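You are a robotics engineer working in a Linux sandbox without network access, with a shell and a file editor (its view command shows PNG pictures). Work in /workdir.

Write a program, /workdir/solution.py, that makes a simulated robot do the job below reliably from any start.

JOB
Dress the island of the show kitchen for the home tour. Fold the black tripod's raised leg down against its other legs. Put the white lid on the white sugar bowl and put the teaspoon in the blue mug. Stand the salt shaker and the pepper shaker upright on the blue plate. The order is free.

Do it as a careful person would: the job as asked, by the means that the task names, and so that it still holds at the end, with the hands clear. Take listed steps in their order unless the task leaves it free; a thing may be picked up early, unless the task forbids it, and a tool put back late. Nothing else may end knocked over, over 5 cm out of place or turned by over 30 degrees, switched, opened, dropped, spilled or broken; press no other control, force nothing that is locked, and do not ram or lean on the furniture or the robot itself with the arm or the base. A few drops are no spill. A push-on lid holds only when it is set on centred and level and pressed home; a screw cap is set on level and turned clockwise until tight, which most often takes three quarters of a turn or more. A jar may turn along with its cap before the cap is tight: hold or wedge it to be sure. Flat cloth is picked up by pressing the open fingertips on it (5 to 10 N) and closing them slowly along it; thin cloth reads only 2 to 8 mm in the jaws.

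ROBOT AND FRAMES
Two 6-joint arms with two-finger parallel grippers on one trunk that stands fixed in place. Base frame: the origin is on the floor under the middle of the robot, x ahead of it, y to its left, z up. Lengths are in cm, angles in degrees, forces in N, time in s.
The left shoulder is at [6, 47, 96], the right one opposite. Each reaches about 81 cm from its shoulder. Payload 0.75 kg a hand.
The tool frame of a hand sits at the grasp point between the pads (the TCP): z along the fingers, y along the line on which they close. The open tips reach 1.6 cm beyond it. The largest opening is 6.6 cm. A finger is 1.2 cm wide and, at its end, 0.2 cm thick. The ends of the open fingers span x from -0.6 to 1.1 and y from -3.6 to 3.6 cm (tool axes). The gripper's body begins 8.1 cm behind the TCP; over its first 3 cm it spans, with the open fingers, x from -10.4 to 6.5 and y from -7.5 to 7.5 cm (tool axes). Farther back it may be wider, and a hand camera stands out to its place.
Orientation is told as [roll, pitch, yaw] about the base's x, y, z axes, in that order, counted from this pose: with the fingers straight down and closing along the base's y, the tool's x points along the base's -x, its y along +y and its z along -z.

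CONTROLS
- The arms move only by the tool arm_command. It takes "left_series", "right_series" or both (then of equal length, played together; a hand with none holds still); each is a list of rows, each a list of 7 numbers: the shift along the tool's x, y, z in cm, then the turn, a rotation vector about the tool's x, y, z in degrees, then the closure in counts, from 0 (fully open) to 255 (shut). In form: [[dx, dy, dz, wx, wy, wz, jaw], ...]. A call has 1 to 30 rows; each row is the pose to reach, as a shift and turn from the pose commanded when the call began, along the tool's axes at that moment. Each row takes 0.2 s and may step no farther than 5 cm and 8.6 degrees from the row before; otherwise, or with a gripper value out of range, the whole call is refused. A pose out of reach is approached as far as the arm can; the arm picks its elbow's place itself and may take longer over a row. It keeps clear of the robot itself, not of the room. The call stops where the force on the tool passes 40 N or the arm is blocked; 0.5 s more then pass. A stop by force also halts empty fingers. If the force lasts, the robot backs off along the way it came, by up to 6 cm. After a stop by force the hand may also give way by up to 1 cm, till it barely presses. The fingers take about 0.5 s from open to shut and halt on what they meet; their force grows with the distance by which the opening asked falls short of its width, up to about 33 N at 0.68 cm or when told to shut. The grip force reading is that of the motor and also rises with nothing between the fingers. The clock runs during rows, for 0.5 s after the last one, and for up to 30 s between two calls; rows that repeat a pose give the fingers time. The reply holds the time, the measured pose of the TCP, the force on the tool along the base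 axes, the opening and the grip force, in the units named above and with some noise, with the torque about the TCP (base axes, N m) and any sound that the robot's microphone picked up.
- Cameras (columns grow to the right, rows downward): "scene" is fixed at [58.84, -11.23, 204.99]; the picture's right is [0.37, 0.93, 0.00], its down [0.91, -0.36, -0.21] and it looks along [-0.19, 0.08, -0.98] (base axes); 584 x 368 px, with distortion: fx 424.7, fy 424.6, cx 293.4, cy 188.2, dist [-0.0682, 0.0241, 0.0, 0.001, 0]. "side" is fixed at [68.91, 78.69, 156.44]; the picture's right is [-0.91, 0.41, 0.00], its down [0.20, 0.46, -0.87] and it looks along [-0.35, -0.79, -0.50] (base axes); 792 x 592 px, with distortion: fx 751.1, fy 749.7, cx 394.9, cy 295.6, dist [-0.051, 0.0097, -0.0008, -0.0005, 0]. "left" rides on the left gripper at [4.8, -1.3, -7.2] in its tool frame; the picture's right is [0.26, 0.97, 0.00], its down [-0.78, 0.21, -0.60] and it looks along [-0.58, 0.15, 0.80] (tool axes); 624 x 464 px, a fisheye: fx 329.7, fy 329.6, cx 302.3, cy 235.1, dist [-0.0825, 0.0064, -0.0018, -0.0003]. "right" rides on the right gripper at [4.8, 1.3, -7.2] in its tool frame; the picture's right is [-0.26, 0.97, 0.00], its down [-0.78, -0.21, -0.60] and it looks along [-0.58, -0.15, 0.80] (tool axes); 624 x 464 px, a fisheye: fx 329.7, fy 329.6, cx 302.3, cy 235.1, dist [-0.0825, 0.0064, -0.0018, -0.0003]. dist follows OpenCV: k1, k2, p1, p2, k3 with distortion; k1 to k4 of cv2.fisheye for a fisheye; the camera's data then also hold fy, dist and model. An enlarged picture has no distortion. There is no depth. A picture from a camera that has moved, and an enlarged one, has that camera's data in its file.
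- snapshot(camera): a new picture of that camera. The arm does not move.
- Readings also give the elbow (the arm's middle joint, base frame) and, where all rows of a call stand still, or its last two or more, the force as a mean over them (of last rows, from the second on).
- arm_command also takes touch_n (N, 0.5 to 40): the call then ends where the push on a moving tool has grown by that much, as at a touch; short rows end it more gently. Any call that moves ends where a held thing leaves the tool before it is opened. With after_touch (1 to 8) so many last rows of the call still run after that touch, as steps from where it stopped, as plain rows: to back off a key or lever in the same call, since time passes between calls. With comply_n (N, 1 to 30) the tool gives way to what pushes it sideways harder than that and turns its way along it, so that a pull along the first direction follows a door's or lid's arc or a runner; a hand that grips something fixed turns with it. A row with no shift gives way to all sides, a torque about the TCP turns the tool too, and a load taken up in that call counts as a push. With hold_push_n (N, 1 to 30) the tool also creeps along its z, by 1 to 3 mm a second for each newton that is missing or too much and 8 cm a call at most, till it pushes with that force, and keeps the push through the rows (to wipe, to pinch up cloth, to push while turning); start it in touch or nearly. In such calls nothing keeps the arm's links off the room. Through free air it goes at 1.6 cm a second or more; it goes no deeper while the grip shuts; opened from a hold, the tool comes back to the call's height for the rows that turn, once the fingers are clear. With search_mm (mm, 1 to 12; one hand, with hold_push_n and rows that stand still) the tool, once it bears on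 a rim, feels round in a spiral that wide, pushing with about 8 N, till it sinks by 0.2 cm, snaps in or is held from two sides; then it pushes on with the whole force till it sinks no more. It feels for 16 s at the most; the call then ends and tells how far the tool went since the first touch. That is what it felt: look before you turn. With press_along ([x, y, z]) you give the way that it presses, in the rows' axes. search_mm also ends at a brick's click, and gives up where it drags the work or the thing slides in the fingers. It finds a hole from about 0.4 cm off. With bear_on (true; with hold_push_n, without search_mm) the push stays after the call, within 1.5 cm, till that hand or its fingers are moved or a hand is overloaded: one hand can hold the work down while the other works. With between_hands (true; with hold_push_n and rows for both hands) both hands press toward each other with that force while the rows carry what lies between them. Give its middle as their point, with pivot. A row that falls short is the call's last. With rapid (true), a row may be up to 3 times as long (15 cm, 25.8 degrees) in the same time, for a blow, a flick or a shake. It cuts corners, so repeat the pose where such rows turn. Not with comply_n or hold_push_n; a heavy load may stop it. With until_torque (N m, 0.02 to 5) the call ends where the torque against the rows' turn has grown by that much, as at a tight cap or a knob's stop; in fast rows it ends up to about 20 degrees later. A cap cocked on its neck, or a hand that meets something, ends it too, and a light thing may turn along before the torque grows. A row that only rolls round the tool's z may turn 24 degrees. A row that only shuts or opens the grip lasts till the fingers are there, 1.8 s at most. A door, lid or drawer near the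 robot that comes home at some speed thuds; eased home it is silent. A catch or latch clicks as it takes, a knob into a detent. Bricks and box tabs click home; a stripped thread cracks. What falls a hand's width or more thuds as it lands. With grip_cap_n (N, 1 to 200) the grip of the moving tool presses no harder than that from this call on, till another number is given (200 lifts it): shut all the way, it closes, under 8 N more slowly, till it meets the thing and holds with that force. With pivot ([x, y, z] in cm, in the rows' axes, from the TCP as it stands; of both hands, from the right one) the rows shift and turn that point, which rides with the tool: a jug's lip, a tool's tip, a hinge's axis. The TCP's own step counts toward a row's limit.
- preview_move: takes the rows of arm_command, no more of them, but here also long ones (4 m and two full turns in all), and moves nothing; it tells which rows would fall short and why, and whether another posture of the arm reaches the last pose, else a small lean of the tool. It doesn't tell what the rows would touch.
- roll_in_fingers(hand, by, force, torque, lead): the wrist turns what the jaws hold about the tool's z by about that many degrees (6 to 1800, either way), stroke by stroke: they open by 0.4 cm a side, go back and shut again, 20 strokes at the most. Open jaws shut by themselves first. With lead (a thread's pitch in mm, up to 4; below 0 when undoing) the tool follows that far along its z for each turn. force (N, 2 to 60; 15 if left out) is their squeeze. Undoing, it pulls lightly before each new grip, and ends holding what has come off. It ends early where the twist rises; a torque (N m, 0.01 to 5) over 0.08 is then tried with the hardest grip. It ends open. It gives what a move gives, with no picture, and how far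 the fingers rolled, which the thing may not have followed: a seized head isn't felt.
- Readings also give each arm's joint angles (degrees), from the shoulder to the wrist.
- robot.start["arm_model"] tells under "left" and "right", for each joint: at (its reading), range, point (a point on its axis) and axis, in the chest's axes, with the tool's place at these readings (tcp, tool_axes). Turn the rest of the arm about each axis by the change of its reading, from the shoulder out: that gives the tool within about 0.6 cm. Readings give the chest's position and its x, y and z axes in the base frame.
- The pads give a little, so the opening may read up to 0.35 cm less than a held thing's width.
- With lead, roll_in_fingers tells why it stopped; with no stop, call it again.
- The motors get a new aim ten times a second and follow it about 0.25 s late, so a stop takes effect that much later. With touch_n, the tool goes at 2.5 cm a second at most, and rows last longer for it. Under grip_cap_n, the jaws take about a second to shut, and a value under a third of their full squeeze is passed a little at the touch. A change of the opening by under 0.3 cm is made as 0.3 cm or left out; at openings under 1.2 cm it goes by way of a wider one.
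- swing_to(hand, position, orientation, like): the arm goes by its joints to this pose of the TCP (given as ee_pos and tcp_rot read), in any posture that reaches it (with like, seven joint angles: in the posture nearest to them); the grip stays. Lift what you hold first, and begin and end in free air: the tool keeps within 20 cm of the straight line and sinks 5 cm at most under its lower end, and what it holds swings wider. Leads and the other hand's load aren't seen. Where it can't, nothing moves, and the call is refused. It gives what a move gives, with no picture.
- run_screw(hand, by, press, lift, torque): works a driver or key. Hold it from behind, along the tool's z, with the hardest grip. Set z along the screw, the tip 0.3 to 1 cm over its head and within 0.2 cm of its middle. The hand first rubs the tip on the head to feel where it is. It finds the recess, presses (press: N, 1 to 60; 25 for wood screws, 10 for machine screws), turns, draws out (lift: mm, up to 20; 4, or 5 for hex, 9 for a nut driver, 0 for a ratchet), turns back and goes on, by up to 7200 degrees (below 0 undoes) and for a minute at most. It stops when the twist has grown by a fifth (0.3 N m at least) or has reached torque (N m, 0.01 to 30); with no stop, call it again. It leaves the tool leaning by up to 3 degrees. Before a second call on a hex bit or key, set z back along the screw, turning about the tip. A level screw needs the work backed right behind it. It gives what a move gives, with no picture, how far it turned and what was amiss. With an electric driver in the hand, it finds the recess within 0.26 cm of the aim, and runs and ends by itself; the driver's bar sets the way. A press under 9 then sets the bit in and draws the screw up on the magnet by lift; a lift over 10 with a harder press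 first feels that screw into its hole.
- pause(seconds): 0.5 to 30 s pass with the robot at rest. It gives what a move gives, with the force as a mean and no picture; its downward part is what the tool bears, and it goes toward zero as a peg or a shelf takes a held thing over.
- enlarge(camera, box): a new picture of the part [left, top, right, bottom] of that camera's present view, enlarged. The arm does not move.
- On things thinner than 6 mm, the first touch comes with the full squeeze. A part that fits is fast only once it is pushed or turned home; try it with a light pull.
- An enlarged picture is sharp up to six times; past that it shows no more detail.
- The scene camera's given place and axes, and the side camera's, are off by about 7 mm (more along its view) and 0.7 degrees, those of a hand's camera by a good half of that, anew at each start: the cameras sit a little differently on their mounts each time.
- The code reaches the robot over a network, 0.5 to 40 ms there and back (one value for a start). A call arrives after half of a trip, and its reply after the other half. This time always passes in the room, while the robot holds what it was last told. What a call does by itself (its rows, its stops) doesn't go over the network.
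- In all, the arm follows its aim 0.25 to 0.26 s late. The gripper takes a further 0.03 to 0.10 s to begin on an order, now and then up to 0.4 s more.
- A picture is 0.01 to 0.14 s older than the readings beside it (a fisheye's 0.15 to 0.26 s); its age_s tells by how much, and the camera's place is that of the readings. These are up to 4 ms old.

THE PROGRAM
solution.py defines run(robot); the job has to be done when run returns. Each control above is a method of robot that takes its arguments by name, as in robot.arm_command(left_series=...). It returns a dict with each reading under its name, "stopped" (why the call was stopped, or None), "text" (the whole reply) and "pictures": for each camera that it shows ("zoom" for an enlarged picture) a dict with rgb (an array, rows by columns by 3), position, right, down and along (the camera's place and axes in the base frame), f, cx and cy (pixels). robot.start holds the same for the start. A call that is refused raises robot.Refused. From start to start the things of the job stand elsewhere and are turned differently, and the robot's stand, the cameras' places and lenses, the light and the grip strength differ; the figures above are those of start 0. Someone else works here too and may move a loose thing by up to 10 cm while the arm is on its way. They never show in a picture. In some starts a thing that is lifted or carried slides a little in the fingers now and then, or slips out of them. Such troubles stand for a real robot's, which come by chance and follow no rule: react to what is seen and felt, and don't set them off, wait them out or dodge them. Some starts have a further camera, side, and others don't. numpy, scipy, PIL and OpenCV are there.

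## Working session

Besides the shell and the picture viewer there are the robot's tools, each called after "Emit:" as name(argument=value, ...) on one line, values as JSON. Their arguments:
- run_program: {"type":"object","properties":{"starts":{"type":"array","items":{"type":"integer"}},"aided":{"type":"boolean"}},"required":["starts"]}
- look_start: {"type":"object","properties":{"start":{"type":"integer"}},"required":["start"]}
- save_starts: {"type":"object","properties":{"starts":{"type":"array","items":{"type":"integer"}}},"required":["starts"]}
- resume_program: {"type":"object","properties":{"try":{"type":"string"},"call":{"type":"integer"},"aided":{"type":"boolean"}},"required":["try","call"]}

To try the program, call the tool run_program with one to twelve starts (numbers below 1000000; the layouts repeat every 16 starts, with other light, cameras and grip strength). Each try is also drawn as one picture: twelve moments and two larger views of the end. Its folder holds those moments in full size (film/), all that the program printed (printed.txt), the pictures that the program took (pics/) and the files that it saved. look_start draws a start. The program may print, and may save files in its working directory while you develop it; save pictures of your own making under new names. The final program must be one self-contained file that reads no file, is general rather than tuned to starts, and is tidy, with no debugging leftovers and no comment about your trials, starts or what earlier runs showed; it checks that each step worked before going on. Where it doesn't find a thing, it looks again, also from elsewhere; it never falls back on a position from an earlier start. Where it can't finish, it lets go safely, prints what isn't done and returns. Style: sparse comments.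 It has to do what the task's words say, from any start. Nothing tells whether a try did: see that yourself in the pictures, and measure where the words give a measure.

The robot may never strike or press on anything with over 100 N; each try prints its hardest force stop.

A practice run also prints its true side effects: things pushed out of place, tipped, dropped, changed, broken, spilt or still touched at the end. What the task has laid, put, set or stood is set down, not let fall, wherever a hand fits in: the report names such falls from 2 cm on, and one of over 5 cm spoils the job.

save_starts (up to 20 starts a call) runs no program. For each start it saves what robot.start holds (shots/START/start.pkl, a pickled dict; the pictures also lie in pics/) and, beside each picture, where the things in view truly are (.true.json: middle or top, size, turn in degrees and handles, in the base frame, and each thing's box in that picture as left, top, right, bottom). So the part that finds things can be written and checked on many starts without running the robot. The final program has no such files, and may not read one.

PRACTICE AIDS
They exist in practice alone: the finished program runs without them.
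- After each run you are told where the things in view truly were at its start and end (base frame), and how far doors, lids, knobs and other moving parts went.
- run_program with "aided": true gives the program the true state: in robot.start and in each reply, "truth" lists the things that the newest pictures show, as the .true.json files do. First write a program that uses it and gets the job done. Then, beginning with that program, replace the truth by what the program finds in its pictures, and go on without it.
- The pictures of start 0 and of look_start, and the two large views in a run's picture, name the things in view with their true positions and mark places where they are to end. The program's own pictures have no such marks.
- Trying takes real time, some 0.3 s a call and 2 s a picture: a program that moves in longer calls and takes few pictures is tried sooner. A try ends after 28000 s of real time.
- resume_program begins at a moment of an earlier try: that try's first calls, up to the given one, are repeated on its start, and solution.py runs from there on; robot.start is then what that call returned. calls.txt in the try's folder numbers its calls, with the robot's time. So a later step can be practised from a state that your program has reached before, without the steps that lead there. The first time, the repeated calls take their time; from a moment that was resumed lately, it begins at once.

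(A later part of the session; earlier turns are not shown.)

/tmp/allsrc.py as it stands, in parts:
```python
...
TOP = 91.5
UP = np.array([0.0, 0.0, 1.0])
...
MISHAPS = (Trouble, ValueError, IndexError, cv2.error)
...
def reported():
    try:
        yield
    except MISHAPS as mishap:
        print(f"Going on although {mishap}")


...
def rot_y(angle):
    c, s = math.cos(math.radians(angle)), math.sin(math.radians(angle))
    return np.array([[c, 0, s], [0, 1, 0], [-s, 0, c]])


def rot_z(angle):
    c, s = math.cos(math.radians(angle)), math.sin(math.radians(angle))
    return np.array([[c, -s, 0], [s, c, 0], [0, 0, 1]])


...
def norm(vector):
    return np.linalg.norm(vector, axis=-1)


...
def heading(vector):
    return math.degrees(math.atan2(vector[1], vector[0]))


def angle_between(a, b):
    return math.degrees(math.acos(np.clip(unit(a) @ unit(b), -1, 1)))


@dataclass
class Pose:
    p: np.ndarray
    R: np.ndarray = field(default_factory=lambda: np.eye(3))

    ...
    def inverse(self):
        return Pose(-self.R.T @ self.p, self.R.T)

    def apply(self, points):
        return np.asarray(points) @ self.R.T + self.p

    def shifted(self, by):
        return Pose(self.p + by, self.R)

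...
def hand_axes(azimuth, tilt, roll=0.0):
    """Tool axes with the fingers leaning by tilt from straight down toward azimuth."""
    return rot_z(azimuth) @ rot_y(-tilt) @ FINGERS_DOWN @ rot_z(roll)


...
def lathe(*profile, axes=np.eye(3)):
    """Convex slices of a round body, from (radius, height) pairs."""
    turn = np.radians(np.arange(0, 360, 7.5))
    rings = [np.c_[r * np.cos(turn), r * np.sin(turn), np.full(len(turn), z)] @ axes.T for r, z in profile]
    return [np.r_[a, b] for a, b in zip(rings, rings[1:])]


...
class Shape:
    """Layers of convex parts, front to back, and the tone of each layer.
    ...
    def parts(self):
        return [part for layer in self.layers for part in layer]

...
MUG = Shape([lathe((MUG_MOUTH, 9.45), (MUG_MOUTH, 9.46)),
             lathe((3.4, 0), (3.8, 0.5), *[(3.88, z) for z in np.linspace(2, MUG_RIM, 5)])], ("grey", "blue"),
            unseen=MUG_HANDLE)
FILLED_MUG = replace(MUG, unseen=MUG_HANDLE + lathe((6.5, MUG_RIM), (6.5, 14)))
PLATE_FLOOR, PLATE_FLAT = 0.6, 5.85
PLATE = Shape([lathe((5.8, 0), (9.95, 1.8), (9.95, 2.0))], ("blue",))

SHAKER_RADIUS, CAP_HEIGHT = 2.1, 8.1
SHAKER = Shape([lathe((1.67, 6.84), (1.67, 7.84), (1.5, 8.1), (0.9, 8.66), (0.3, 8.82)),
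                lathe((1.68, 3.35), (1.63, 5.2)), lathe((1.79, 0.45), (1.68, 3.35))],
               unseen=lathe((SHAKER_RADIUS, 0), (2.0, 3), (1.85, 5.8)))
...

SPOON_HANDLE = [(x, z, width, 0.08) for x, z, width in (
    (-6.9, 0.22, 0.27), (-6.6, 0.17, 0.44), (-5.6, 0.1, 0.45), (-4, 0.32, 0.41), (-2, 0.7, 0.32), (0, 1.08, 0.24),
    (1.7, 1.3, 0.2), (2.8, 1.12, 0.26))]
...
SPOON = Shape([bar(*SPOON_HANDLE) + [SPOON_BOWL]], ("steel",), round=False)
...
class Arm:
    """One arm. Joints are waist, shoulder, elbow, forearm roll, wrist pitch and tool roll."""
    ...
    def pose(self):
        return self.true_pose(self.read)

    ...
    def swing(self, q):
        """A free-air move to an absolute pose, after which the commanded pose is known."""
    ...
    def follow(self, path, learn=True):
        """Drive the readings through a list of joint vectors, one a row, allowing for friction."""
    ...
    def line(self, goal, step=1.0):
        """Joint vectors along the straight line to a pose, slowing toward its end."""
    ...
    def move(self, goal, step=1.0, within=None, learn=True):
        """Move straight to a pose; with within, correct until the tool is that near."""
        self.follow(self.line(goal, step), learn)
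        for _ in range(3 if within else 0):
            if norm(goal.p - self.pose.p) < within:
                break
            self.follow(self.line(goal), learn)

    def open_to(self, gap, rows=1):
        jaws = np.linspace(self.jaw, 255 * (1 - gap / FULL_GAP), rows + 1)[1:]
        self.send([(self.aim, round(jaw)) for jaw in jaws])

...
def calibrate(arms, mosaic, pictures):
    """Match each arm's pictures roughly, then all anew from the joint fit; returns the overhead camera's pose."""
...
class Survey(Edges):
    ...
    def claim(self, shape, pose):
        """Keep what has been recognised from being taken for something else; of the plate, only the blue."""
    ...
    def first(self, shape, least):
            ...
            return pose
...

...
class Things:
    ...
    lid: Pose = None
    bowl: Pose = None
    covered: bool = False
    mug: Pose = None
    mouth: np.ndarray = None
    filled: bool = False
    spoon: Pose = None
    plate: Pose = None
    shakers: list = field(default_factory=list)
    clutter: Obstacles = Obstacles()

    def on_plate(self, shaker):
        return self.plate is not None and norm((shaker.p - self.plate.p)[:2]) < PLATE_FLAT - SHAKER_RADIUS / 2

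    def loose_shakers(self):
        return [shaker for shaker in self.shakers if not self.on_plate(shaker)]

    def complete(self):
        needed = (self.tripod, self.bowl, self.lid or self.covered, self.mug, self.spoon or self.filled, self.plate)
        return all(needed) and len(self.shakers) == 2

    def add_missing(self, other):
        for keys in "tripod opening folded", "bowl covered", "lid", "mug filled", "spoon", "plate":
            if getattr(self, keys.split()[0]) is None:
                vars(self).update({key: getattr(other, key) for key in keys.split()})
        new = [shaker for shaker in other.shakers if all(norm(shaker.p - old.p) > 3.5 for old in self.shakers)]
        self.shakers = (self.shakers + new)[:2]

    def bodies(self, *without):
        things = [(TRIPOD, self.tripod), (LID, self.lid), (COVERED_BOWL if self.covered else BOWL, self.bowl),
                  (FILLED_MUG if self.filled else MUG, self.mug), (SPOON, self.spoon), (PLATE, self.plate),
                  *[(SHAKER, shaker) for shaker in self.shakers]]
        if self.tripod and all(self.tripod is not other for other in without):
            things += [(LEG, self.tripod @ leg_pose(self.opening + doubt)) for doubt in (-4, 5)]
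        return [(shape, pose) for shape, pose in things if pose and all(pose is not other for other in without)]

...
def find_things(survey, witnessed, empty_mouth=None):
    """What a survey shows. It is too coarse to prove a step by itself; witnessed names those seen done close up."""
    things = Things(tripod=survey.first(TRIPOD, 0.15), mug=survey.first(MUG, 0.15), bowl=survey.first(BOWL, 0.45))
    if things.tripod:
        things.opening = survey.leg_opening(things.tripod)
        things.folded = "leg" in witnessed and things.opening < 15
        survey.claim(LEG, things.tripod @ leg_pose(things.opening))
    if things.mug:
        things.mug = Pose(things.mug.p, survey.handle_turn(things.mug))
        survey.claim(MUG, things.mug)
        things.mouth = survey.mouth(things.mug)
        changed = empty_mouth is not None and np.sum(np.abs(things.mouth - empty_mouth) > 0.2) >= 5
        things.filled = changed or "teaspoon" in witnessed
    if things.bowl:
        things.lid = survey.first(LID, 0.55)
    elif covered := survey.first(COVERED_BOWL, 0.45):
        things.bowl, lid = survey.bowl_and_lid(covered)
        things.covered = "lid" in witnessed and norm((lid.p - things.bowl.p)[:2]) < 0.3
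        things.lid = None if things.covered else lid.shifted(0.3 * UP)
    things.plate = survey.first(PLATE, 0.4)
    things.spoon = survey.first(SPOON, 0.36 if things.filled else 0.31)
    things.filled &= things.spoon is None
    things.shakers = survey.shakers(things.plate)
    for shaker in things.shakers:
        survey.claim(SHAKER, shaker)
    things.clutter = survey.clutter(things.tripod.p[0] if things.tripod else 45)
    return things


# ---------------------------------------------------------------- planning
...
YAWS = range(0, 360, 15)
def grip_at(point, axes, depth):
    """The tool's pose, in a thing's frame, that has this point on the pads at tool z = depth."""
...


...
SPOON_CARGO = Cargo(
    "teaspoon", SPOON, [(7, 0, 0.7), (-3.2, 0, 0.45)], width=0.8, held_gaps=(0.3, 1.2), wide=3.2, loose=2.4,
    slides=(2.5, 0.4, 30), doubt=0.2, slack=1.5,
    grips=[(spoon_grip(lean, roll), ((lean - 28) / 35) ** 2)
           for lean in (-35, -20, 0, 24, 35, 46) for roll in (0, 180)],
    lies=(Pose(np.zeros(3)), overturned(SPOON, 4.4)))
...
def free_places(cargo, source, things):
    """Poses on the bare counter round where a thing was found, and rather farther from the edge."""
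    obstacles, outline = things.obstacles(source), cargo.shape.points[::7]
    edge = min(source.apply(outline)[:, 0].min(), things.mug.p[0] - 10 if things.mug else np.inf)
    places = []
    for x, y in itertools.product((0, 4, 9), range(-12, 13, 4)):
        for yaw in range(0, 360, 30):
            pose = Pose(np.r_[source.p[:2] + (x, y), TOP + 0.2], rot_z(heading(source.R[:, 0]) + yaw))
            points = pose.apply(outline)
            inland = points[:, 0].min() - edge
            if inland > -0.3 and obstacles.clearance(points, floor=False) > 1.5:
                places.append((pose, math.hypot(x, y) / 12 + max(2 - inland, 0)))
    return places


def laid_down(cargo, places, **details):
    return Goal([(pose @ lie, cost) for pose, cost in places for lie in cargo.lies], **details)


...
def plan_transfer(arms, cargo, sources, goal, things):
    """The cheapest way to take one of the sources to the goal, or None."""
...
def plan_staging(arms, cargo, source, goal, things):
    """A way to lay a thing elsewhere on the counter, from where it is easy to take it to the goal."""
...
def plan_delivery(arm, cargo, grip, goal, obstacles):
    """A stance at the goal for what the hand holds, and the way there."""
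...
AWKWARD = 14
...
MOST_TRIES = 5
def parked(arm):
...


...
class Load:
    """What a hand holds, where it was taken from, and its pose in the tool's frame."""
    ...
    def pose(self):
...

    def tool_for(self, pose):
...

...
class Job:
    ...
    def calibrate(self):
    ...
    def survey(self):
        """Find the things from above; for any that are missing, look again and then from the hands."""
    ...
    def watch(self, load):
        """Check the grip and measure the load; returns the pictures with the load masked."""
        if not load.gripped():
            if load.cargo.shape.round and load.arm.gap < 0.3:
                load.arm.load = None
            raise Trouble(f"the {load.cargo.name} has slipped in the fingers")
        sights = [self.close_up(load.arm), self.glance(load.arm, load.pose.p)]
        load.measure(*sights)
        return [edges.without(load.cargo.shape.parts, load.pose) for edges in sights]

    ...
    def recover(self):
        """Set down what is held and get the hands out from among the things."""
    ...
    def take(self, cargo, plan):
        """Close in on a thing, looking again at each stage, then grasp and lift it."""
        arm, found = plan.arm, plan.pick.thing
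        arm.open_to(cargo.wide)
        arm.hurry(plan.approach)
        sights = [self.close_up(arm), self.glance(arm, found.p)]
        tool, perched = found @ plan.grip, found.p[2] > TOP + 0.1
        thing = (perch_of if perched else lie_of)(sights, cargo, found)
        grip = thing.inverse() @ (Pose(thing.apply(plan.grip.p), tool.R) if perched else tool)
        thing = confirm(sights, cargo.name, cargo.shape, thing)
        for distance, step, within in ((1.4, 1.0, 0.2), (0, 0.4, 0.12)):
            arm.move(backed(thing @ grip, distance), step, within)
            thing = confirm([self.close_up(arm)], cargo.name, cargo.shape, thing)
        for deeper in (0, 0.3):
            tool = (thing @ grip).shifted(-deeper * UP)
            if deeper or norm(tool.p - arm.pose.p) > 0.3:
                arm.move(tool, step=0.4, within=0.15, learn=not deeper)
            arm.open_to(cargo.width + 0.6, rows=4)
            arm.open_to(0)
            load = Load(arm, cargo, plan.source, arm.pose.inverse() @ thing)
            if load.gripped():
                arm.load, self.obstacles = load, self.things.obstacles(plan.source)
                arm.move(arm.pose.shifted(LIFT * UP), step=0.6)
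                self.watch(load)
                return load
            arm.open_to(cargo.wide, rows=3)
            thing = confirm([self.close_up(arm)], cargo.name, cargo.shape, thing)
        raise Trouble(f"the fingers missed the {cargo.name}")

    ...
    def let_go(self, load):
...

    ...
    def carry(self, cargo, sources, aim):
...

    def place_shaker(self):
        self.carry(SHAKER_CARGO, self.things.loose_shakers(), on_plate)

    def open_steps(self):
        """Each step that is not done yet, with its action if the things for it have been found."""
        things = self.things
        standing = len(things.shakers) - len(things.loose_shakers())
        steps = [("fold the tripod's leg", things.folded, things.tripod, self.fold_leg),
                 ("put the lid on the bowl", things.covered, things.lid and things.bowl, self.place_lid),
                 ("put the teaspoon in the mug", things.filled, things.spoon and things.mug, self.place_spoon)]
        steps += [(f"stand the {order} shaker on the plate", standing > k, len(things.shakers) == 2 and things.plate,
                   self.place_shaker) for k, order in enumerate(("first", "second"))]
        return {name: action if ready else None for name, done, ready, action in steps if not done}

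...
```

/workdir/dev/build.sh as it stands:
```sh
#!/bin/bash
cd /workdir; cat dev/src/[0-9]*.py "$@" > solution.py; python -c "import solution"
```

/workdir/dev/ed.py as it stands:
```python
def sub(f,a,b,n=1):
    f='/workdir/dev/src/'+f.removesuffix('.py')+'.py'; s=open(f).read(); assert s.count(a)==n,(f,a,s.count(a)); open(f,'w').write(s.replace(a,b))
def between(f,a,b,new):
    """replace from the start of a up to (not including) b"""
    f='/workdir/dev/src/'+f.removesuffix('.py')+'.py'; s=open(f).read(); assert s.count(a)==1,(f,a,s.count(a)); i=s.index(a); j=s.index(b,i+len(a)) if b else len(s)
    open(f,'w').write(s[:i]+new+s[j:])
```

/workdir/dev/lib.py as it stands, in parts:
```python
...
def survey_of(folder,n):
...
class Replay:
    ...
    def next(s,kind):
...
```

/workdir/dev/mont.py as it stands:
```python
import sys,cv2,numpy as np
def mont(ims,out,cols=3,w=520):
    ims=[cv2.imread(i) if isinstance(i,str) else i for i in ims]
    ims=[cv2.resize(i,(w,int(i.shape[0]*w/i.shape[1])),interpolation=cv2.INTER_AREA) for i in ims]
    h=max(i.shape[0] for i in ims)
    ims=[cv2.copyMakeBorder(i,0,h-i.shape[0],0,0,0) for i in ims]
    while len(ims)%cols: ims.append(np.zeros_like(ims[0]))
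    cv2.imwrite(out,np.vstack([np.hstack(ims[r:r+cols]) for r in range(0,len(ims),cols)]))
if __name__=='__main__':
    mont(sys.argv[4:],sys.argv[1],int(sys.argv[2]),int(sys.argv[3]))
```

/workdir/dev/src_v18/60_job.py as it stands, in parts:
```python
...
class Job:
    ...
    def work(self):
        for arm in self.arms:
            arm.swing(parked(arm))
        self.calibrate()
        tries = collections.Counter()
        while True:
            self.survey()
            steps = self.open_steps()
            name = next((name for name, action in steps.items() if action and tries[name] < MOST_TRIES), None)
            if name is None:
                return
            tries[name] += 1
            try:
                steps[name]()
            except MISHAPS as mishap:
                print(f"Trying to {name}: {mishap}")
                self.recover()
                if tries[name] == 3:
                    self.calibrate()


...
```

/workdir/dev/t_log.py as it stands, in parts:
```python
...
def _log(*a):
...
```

View /tmp/a.png

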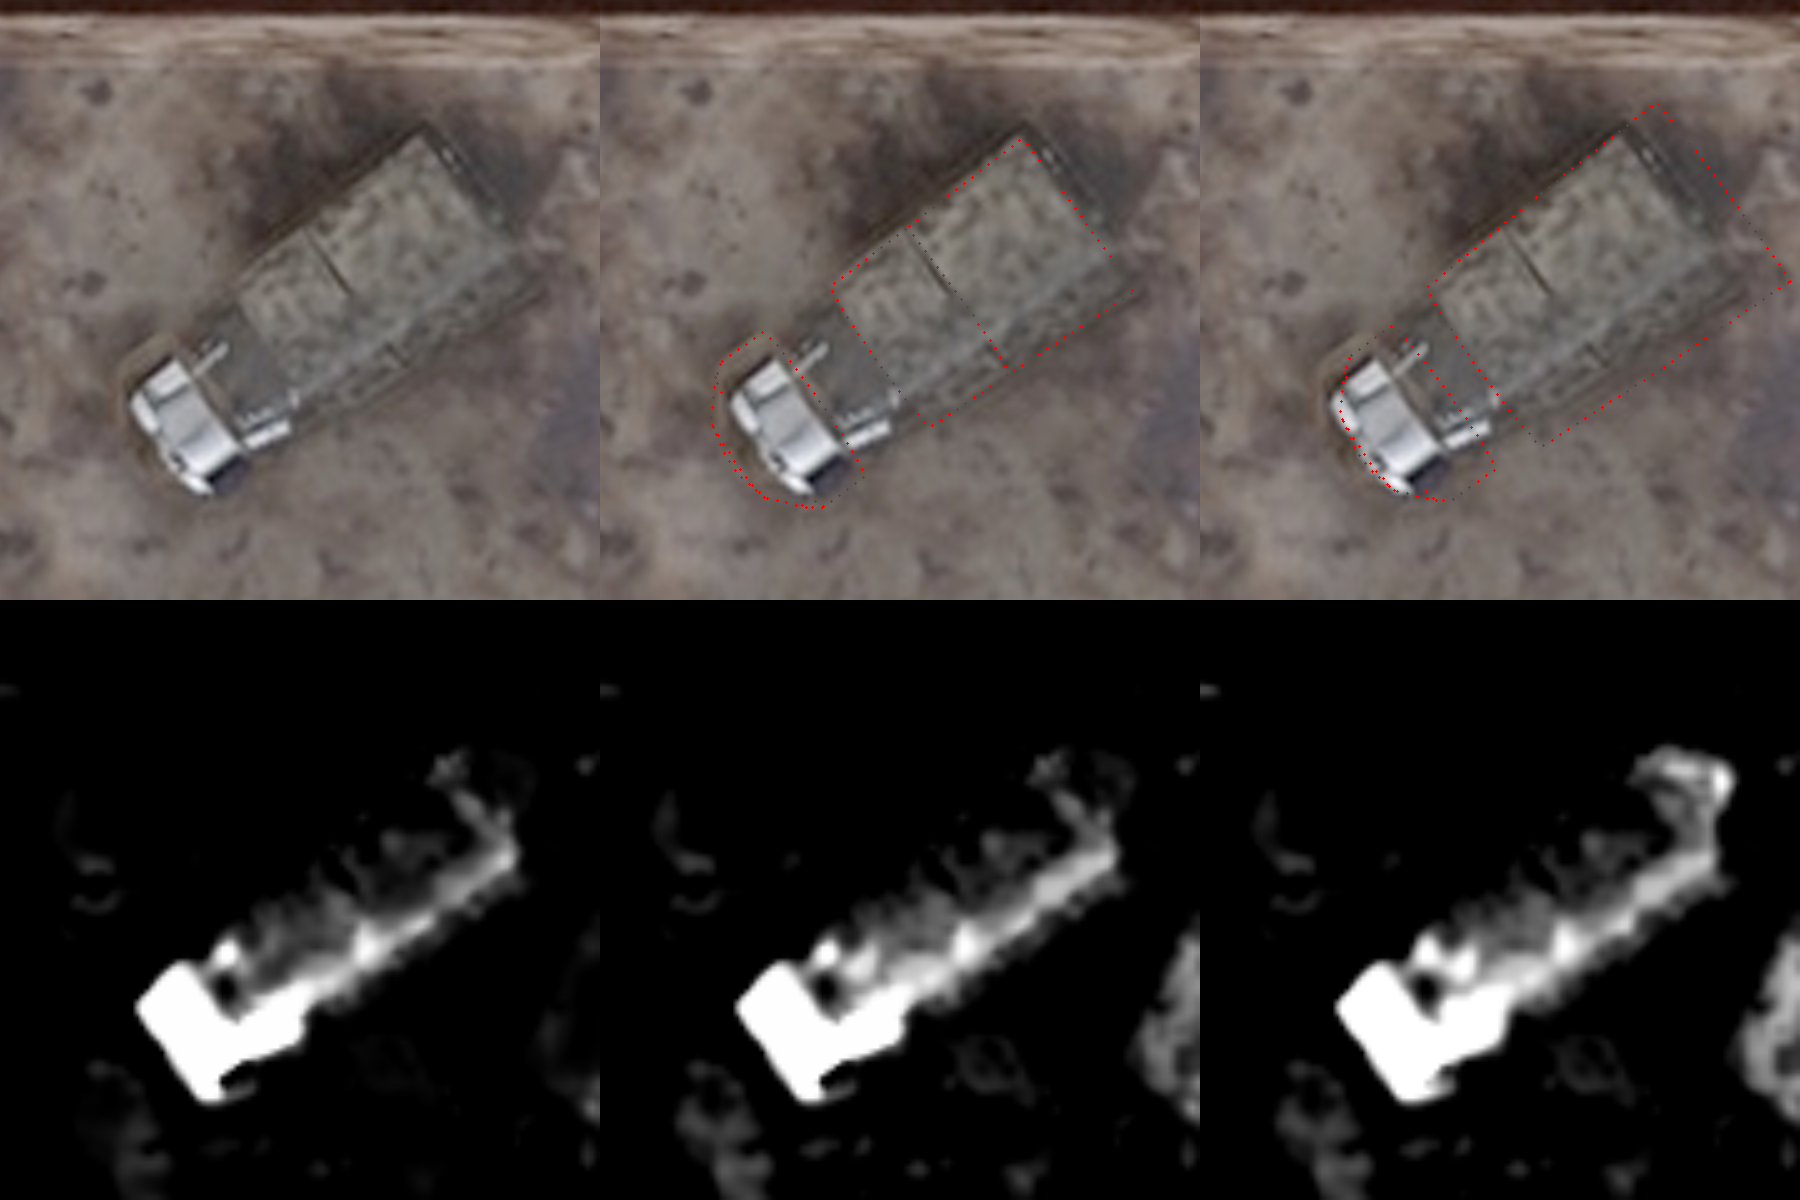

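```bash
cd /workdir/dev; python - <<'E'
from ed import *
sub('15_shapes','''PLATE = Shape([lathe((5.8, 0), (9.95, 1.8), (9.95, 2.0))], ("blue",))
''','''PLATE = Shape([lathe((5.8, 0), (9.95, 1.8), (9.95, 2.0))], ("blue",))
HOLLOW_PLATE = Shape([lathe((9.95, 0), (9.95, PLATE_FLOOR))],
                     unseen=[lathe((1, 0), (1, top))[0] + rot_z(turn) @ [radius, 0, 0]
                             for turn in range(0, 360, 12) for radius, top in ((7.2, 1.3), (9, 2))])
''')
sub('15_shapes','''
SPOON_HANDLE =''','''# A toppled shaker's frame lies on the counter under its middle, x toward the cap, of which only the core shines.
ON_ITS_SIDE = Pose(np.array([-4.4, 0, SHAKER_RADIUS]), rot_y(92.6))
TOPPLED = Shape([list(map(ON_ITS_SIDE.apply, lathe((1.25, 6.9), (1.25, 8), (0.6, 8.5)) + SHAKER.parts[-2:]))],
                ("steel",), round=False, unseen=list(map(ON_ITS_SIDE.apply, SHAKER.layers[0] + SHAKER.unseen)))

SPOON_HANDLE =''')

sub('20_arm','''        """Move straight to a pose; with within, correct until the tool is that near."""
        self.follow(self.line(goal, step), learn)
        for _ in range(3 if within else 0):
            if norm(goal.p - self.pose.p) < within:
                break
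            self.follow(self.line(goal), learn)
''','''        """Move straight to a pose; with within, correct until the tool is that near or something holds it up."""
        self.follow(self.line(goal, step), learn)
        for _ in range(3 if within else 0):
            before = self.pose.p
            if norm(goal.p - before) < within:
                break
            self.follow(self.line(goal), learn)
            if abs(self.pose.p[2] - before[2]) < 0.02 and 0 < before[2] - goal.p[2] < 0.3:
                goal = goal.shifted((before[2] - goal.p[2]) * UP)
''')

sub('40_survey','''    shakers: list = field(default_factory=list)
''','''    shakers: list = field(default_factory=list)
    toppled: list = field(default_factory=list)
''')
sub('40_survey','''        return all(needed) and len(self.shakers) == 2
''','''        return all(needed) and len(self.shakers + self.toppled) == 2
''')
sub('40_survey','''        new = [shaker for shaker in other.shakers if all(norm(shaker.p - old.p) > 3.5 for old in self.shakers)]
        self.shakers = (self.shakers + new)[:2]
''','''        for mine, others in (self.shakers, other.shakers), (self.toppled, other.toppled):
            known = self.shakers + self.toppled
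            mine += [new for new in others if all(norm(new.p - old.p) > 3.5 for old in known)][:2 - len(known)]
''')
sub('40_survey','''                  (FILLED_MUG if self.filled else MUG, self.mug), (SPOON, self.spoon), (PLATE, self.plate),
                  *[(SHAKER, shaker) for shaker in self.shakers]]
''','''                  (FILLED_MUG if self.filled else MUG, self.mug), (SPOON, self.spoon),
                  (HOLLOW_PLATE if self.toppled else PLATE, self.plate),
                  *[(SHAKER, shaker) for shaker in self.shakers], *[(TOPPLED, shaker) for shaker in self.toppled]]
''')
sub('40_survey','''        survey.claim(SHAKER, shaker)
''','''        survey.claim(SHAKER, shaker)
    while len(things.shakers + things.toppled) < 2 and (shaker := survey.first(TOPPLED, 0.12)):
        on_the_plate = things.plate and norm(shaker.p - things.plate.p) < 9
        things.toppled.append(shaker.shifted(PLATE_FLOOR * UP) if on_the_plate else shaker)
''')

sub('50_plan','''

@dataclass
class Goal:''','''TOPPLED_CARGO = replace(
    SHAKER_CARGO, shape=TOPPLED, spine=ON_ITS_SIDE.apply(SHAKER_CARGO.spine),
    grips=[(grip_at(ON_ITS_SIDE.apply(4.4 * UP), hand_axes(180, lean, roll), 0.6), ((lean - 35) / 35) ** 2)
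           for lean in (-30, 0, 24, 34, 45, 56) for roll in (0, 180)])


@dataclass
class Goal:''')
sub('50_plan','''    for x, y in itertools.product((0, 4, 9), range(-12, 13, 4)):''','''    for x, y in itertools.product((-14, -7, 0, 4, 9), range(-16, 17, 4)):''')
sub('50_plan','''def laid_down(cargo''','''def stood_up(arms, things):
    places = free_places(TOPPLED_CARGO, things.toppled[0], things)
    return Goal([(pose @ ON_ITS_SIDE.inverse(), cost) for pose, cost in places])


def laid_down(cargo''')

sub('60_job','''            if load.cargo.shape.round and load.arm.gap < 0.3:''','''            if load.arm.gap < 0.3 and load.cargo is not SPOON_CARGO:  # a spoon that has turned flat reads as little''')
sub('60_job','''            arm.open_to(cargo.width + 0.6, rows=4)
            arm.open_to(0)
            load = Load(arm, cargo, plan.source, arm.pose.inverse() @ thing)
''','''            arm.open_to(cargo.width + 0.6, rows=4)
            load = Load(arm, cargo, plan.source, arm.pose.inverse() @ thing)
            with reported():
                arm.open_to(0)
''')
sub('60_job','''    def place_shaker(self):''','''    def stand_shaker_up(self):
        self.carry(TOPPLED_CARGO, self.things.toppled[:1], stood_up)

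    def place_shaker(self):''')
sub('60_job','''        standing = len(things.shakers) - len(things.loose_shakers())
''','''        standing = len(things.shakers) - len(things.loose_shakers())
        in_sight = things.plate and things.loose_shakers() and len(things.shakers + things.toppled) == 2
''')
sub('60_job','''things.spoon and things.mug, self.place_spoon)]
        steps += [(f"stand the {order} shaker on the plate", standing > k, len(things.shakers) == 2 and things.plate,
                   self.place_shaker) for k, order in enumerate(("first", "second"))]
''','''things.spoon and things.mug, self.place_spoon),
                 ("stand a toppled shaker up", not things.toppled, True, self.stand_shaker_up),
                 ("stand the first shaker on the plate", standing > 0, in_sight, self.place_shaker),
                 ("stand the second shaker on the plate", standing > 1, in_sight, self.place_shaker)]
''')
E
cat > t_top.py <<'E'
from lib import *
import time
S=survey_of('020_start59',94); t=time.time()
th=find_things(S,{'leg','lid','teaspoon'}); print(time.time()-t,th.shakers,th.toppled)
class St:
    start=pickle.load(open('/workdir/shots/11/start.pkl','rb'))
arms=[Arm(St,s) for s in ('left','right')]
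for a,c in zip(arms,pickle.load(open('/workdir/runs/020_start59/cal.pkl','rb'))): a.calibration=c; a.read=parked(a)
p0=th.toppled[0].p
for p in (p0,th.plate.p+[-2,-2,.6],np.array([48,36,TOP])):
  for yaw in range(0,360,45):
    th.toppled=[Pose(p,rot_z(yaw))]
    t=time.time(); g=stood_up(arms,th); pl=plan_transfer(arms,TOPPLED_CARGO,th.toppled,g,th); t1=time.time()-t
    out=pl and (pl.arm.side,round(pl.cost,1),round(angle_between((pl.source@pl.grip).R[:,2],-UP)),(pl.place.thing@ON_ITS_SIDE).p)
    st=None
    if pl is None or pl.cost>AWKWARD:
        st=plan_staging(arms,TOPPLED_CARGO,th.toppled[0],g,th); st=st and (st.arm.side,round(st.cost,1),st.place.thing.p,round(heading(st.place.thing.R[:,0])))
    print(p,yaw,len(g.places),out,st,round(t1),round(time.time()-t),flush=True)
E
timeout 570 python t_top.py
```

```text
22.091928958892822 [Pose(p=array([61.84, 23.4 , 92.1 ]), R=array([[1., 0., 0.],
       [0., 1., 0.],
       [0., 0., 1.]]))] [Pose(p=array([ 71.83, -20.83,  91.5 ]), R=array([[ 0.99,  0.13,  0.  ],
       [-0.13,  0.99,  0.  ],
       [ 0.  ,  0.  ,  1.  ]]))]
[ 71.83 -20.83  91.5 ] 0 83 None None 0 1
[ 71.83 -20.83  91.5 ] 45 82 None None 0 1
[ 71.83 -20.83  91.5 ] 90 83 None None 0 1
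[ 71.83 -20.83  91.5 ] 135 82 None None 0 1
[ 71.83 -20.83  91.5 ] 180 83 None None 0 0
[ 71.83 -20.83  91.5 ] 225 82 None None 0 0
[ 71.83 -20.83  91.5 ] 270 83 None None 0 0
[ 71.83 -20.83  91.5 ] 315 82 None None 0 0
[58.53 18.89 92.1 ] 0 39 None None 0 1
[58.53 18.89 92.1 ] 45 44 None None 0 2
[58.53 18.89 92.1 ] 90 39 None None 0 2
[58.53 18.89 92.1 ] 135 44 None None 0 2
[58.53 18.89 92.1 ] 180 39 None None 0 2
[58.53 18.89 92.1 ] 225 44 ('left', np.float64(9.2), 56, array([67.53, 34.89, 91.7 ])) None 1 1
[58.53 18.89 92.1 ] 270 39 None None 0 2
[58.53 18.89 92.1 ] 315 44 None None 0 2
[48.  36.  91.5] 0 193 ('left', np.float64(2.7), 24, array([48. , 36. , 91.7])) None 2 2
[48.  36.  91.5] 45 194 ('left', np.float64(0.6), 34, array([48. , 36. , 91.7])) None 3 3
[48.  36.  91.5] 90 193 ('left', np.float64(0.8), 34, array([48. , 36. , 91.7])) None 4 4
[48.  36.  91.5] 135 194 ('left', np.float64(0.7), 34, array([48. , 36. , 91.7])) None 4 4
[48.  36.  91.5] 180 193 ('left', np.float64(0.6), 34, array([48. , 36. , 91.7])) None 4 4
[48.  36.  91.5] 225 194 ('left', np.float64(0.7), 34, array([48. , 36. , 91.7])) None 4 4
[48.  36.  91.5] 270 193 ('left', np.float64(0.6), 45, array([48. , 36. , 91.7])) None 4 4
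[48.  36.  91.5] 315 194 ('left', np.float64(1.3), 24, array([48. , 36. , 91.7])) None 3 3
```

```bash
cd /workdir; cat > dev/t_tip.py <<'E'


# ---- practice only: tip both shakers over
def _tip(job):
    rng = np.random.default_rng(int(job.scene.rgb.sum()) % 100000)
    for k in range(2):
        job.survey(); things = job.things
        loose = things.loose_shakers()
        if not loose: break
        source = loose[int(rng.integers(len(loose)))]
        on = k == 1 and rng.random() < 0.6
        for _ in range(12):
            d = rng.uniform(0, 360)
            if on: spot = things.plate.p + rot_z(d) @ [-rng.uniform(0, 4), 0, PLATE_FLOOR]
            else:
                places = [p for p, c in free_places(TOPPLED_CARGO, Pose(source.p + [4, 0, 0]), replace(things, shakers=[s for s in things.shakers if s is not source])) if c < 1.2 and p.p[0] > things.tripod.p[0] - 3]
                if not places: continue
                p = places[int(rng.integers(len(places)))]; d = heading(p.R[:, 0]); spot = p.apply([-4, 0, 0])
            goal = Goal([(Pose(spot + 1.7 * UP, rot_z(d) @ rot_y(35) @ rot_z(y)), 0) for y in YAWS], hover=3.0)
            plan = plan_transfer(job.arms, SHAKER_CARGO, [source], goal, things)
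            if plan and plan.cost < 12: break
        else: continue
        _log("TIP", spot, d, on)
        try:
            load = job.take(SHAKER_CARGO, plan); arm = load.arm
            place, path = plan_delivery(arm, load.cargo, load.held.inverse(), goal, job.obstacles)
            arm.follow(path); arm.move(load.tool_for(place.thing), step=0.5); job.let_go(load)
        except MISHAPS as m:
            print(m); job.recover()
        job.robot.pause(seconds=6)
def _work(job):
    for arm in job.arms: arm.swing(parked(arm))
    job.calibrate()
    job.vain_searches = 9
    _tip(job)
    if TIP_ONLY: job.survey(); return
    job.vain_searches = 0
    tries = collections.Counter()
    while True:
        job.survey()
        steps = job.open_steps()
        name = next((name for name, action in steps.items() if "shaker" in name and action and tries[name] < MOST_TRIES), None)
        if name is None: return
        tries[name] += 1
        try: steps[name]()
        except MISHAPS as mishap:
            print(f"Trying to {name}: {mishap}"); job.recover()
Job.work = _work
E
echo "TIP_ONLY = True
_first = Survey.first
Survey.first = lambda s, shape, least: None if shape is TOPPLED else _first(s, shape, least)
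_tipw = Things.complete
Things.complete = lambda s: True" > dev/t_tiponly.py; dev/build.sh dev/t_log.py dev/t_tip.py dev/t_tiponly.py
```

```text
(no output)
```

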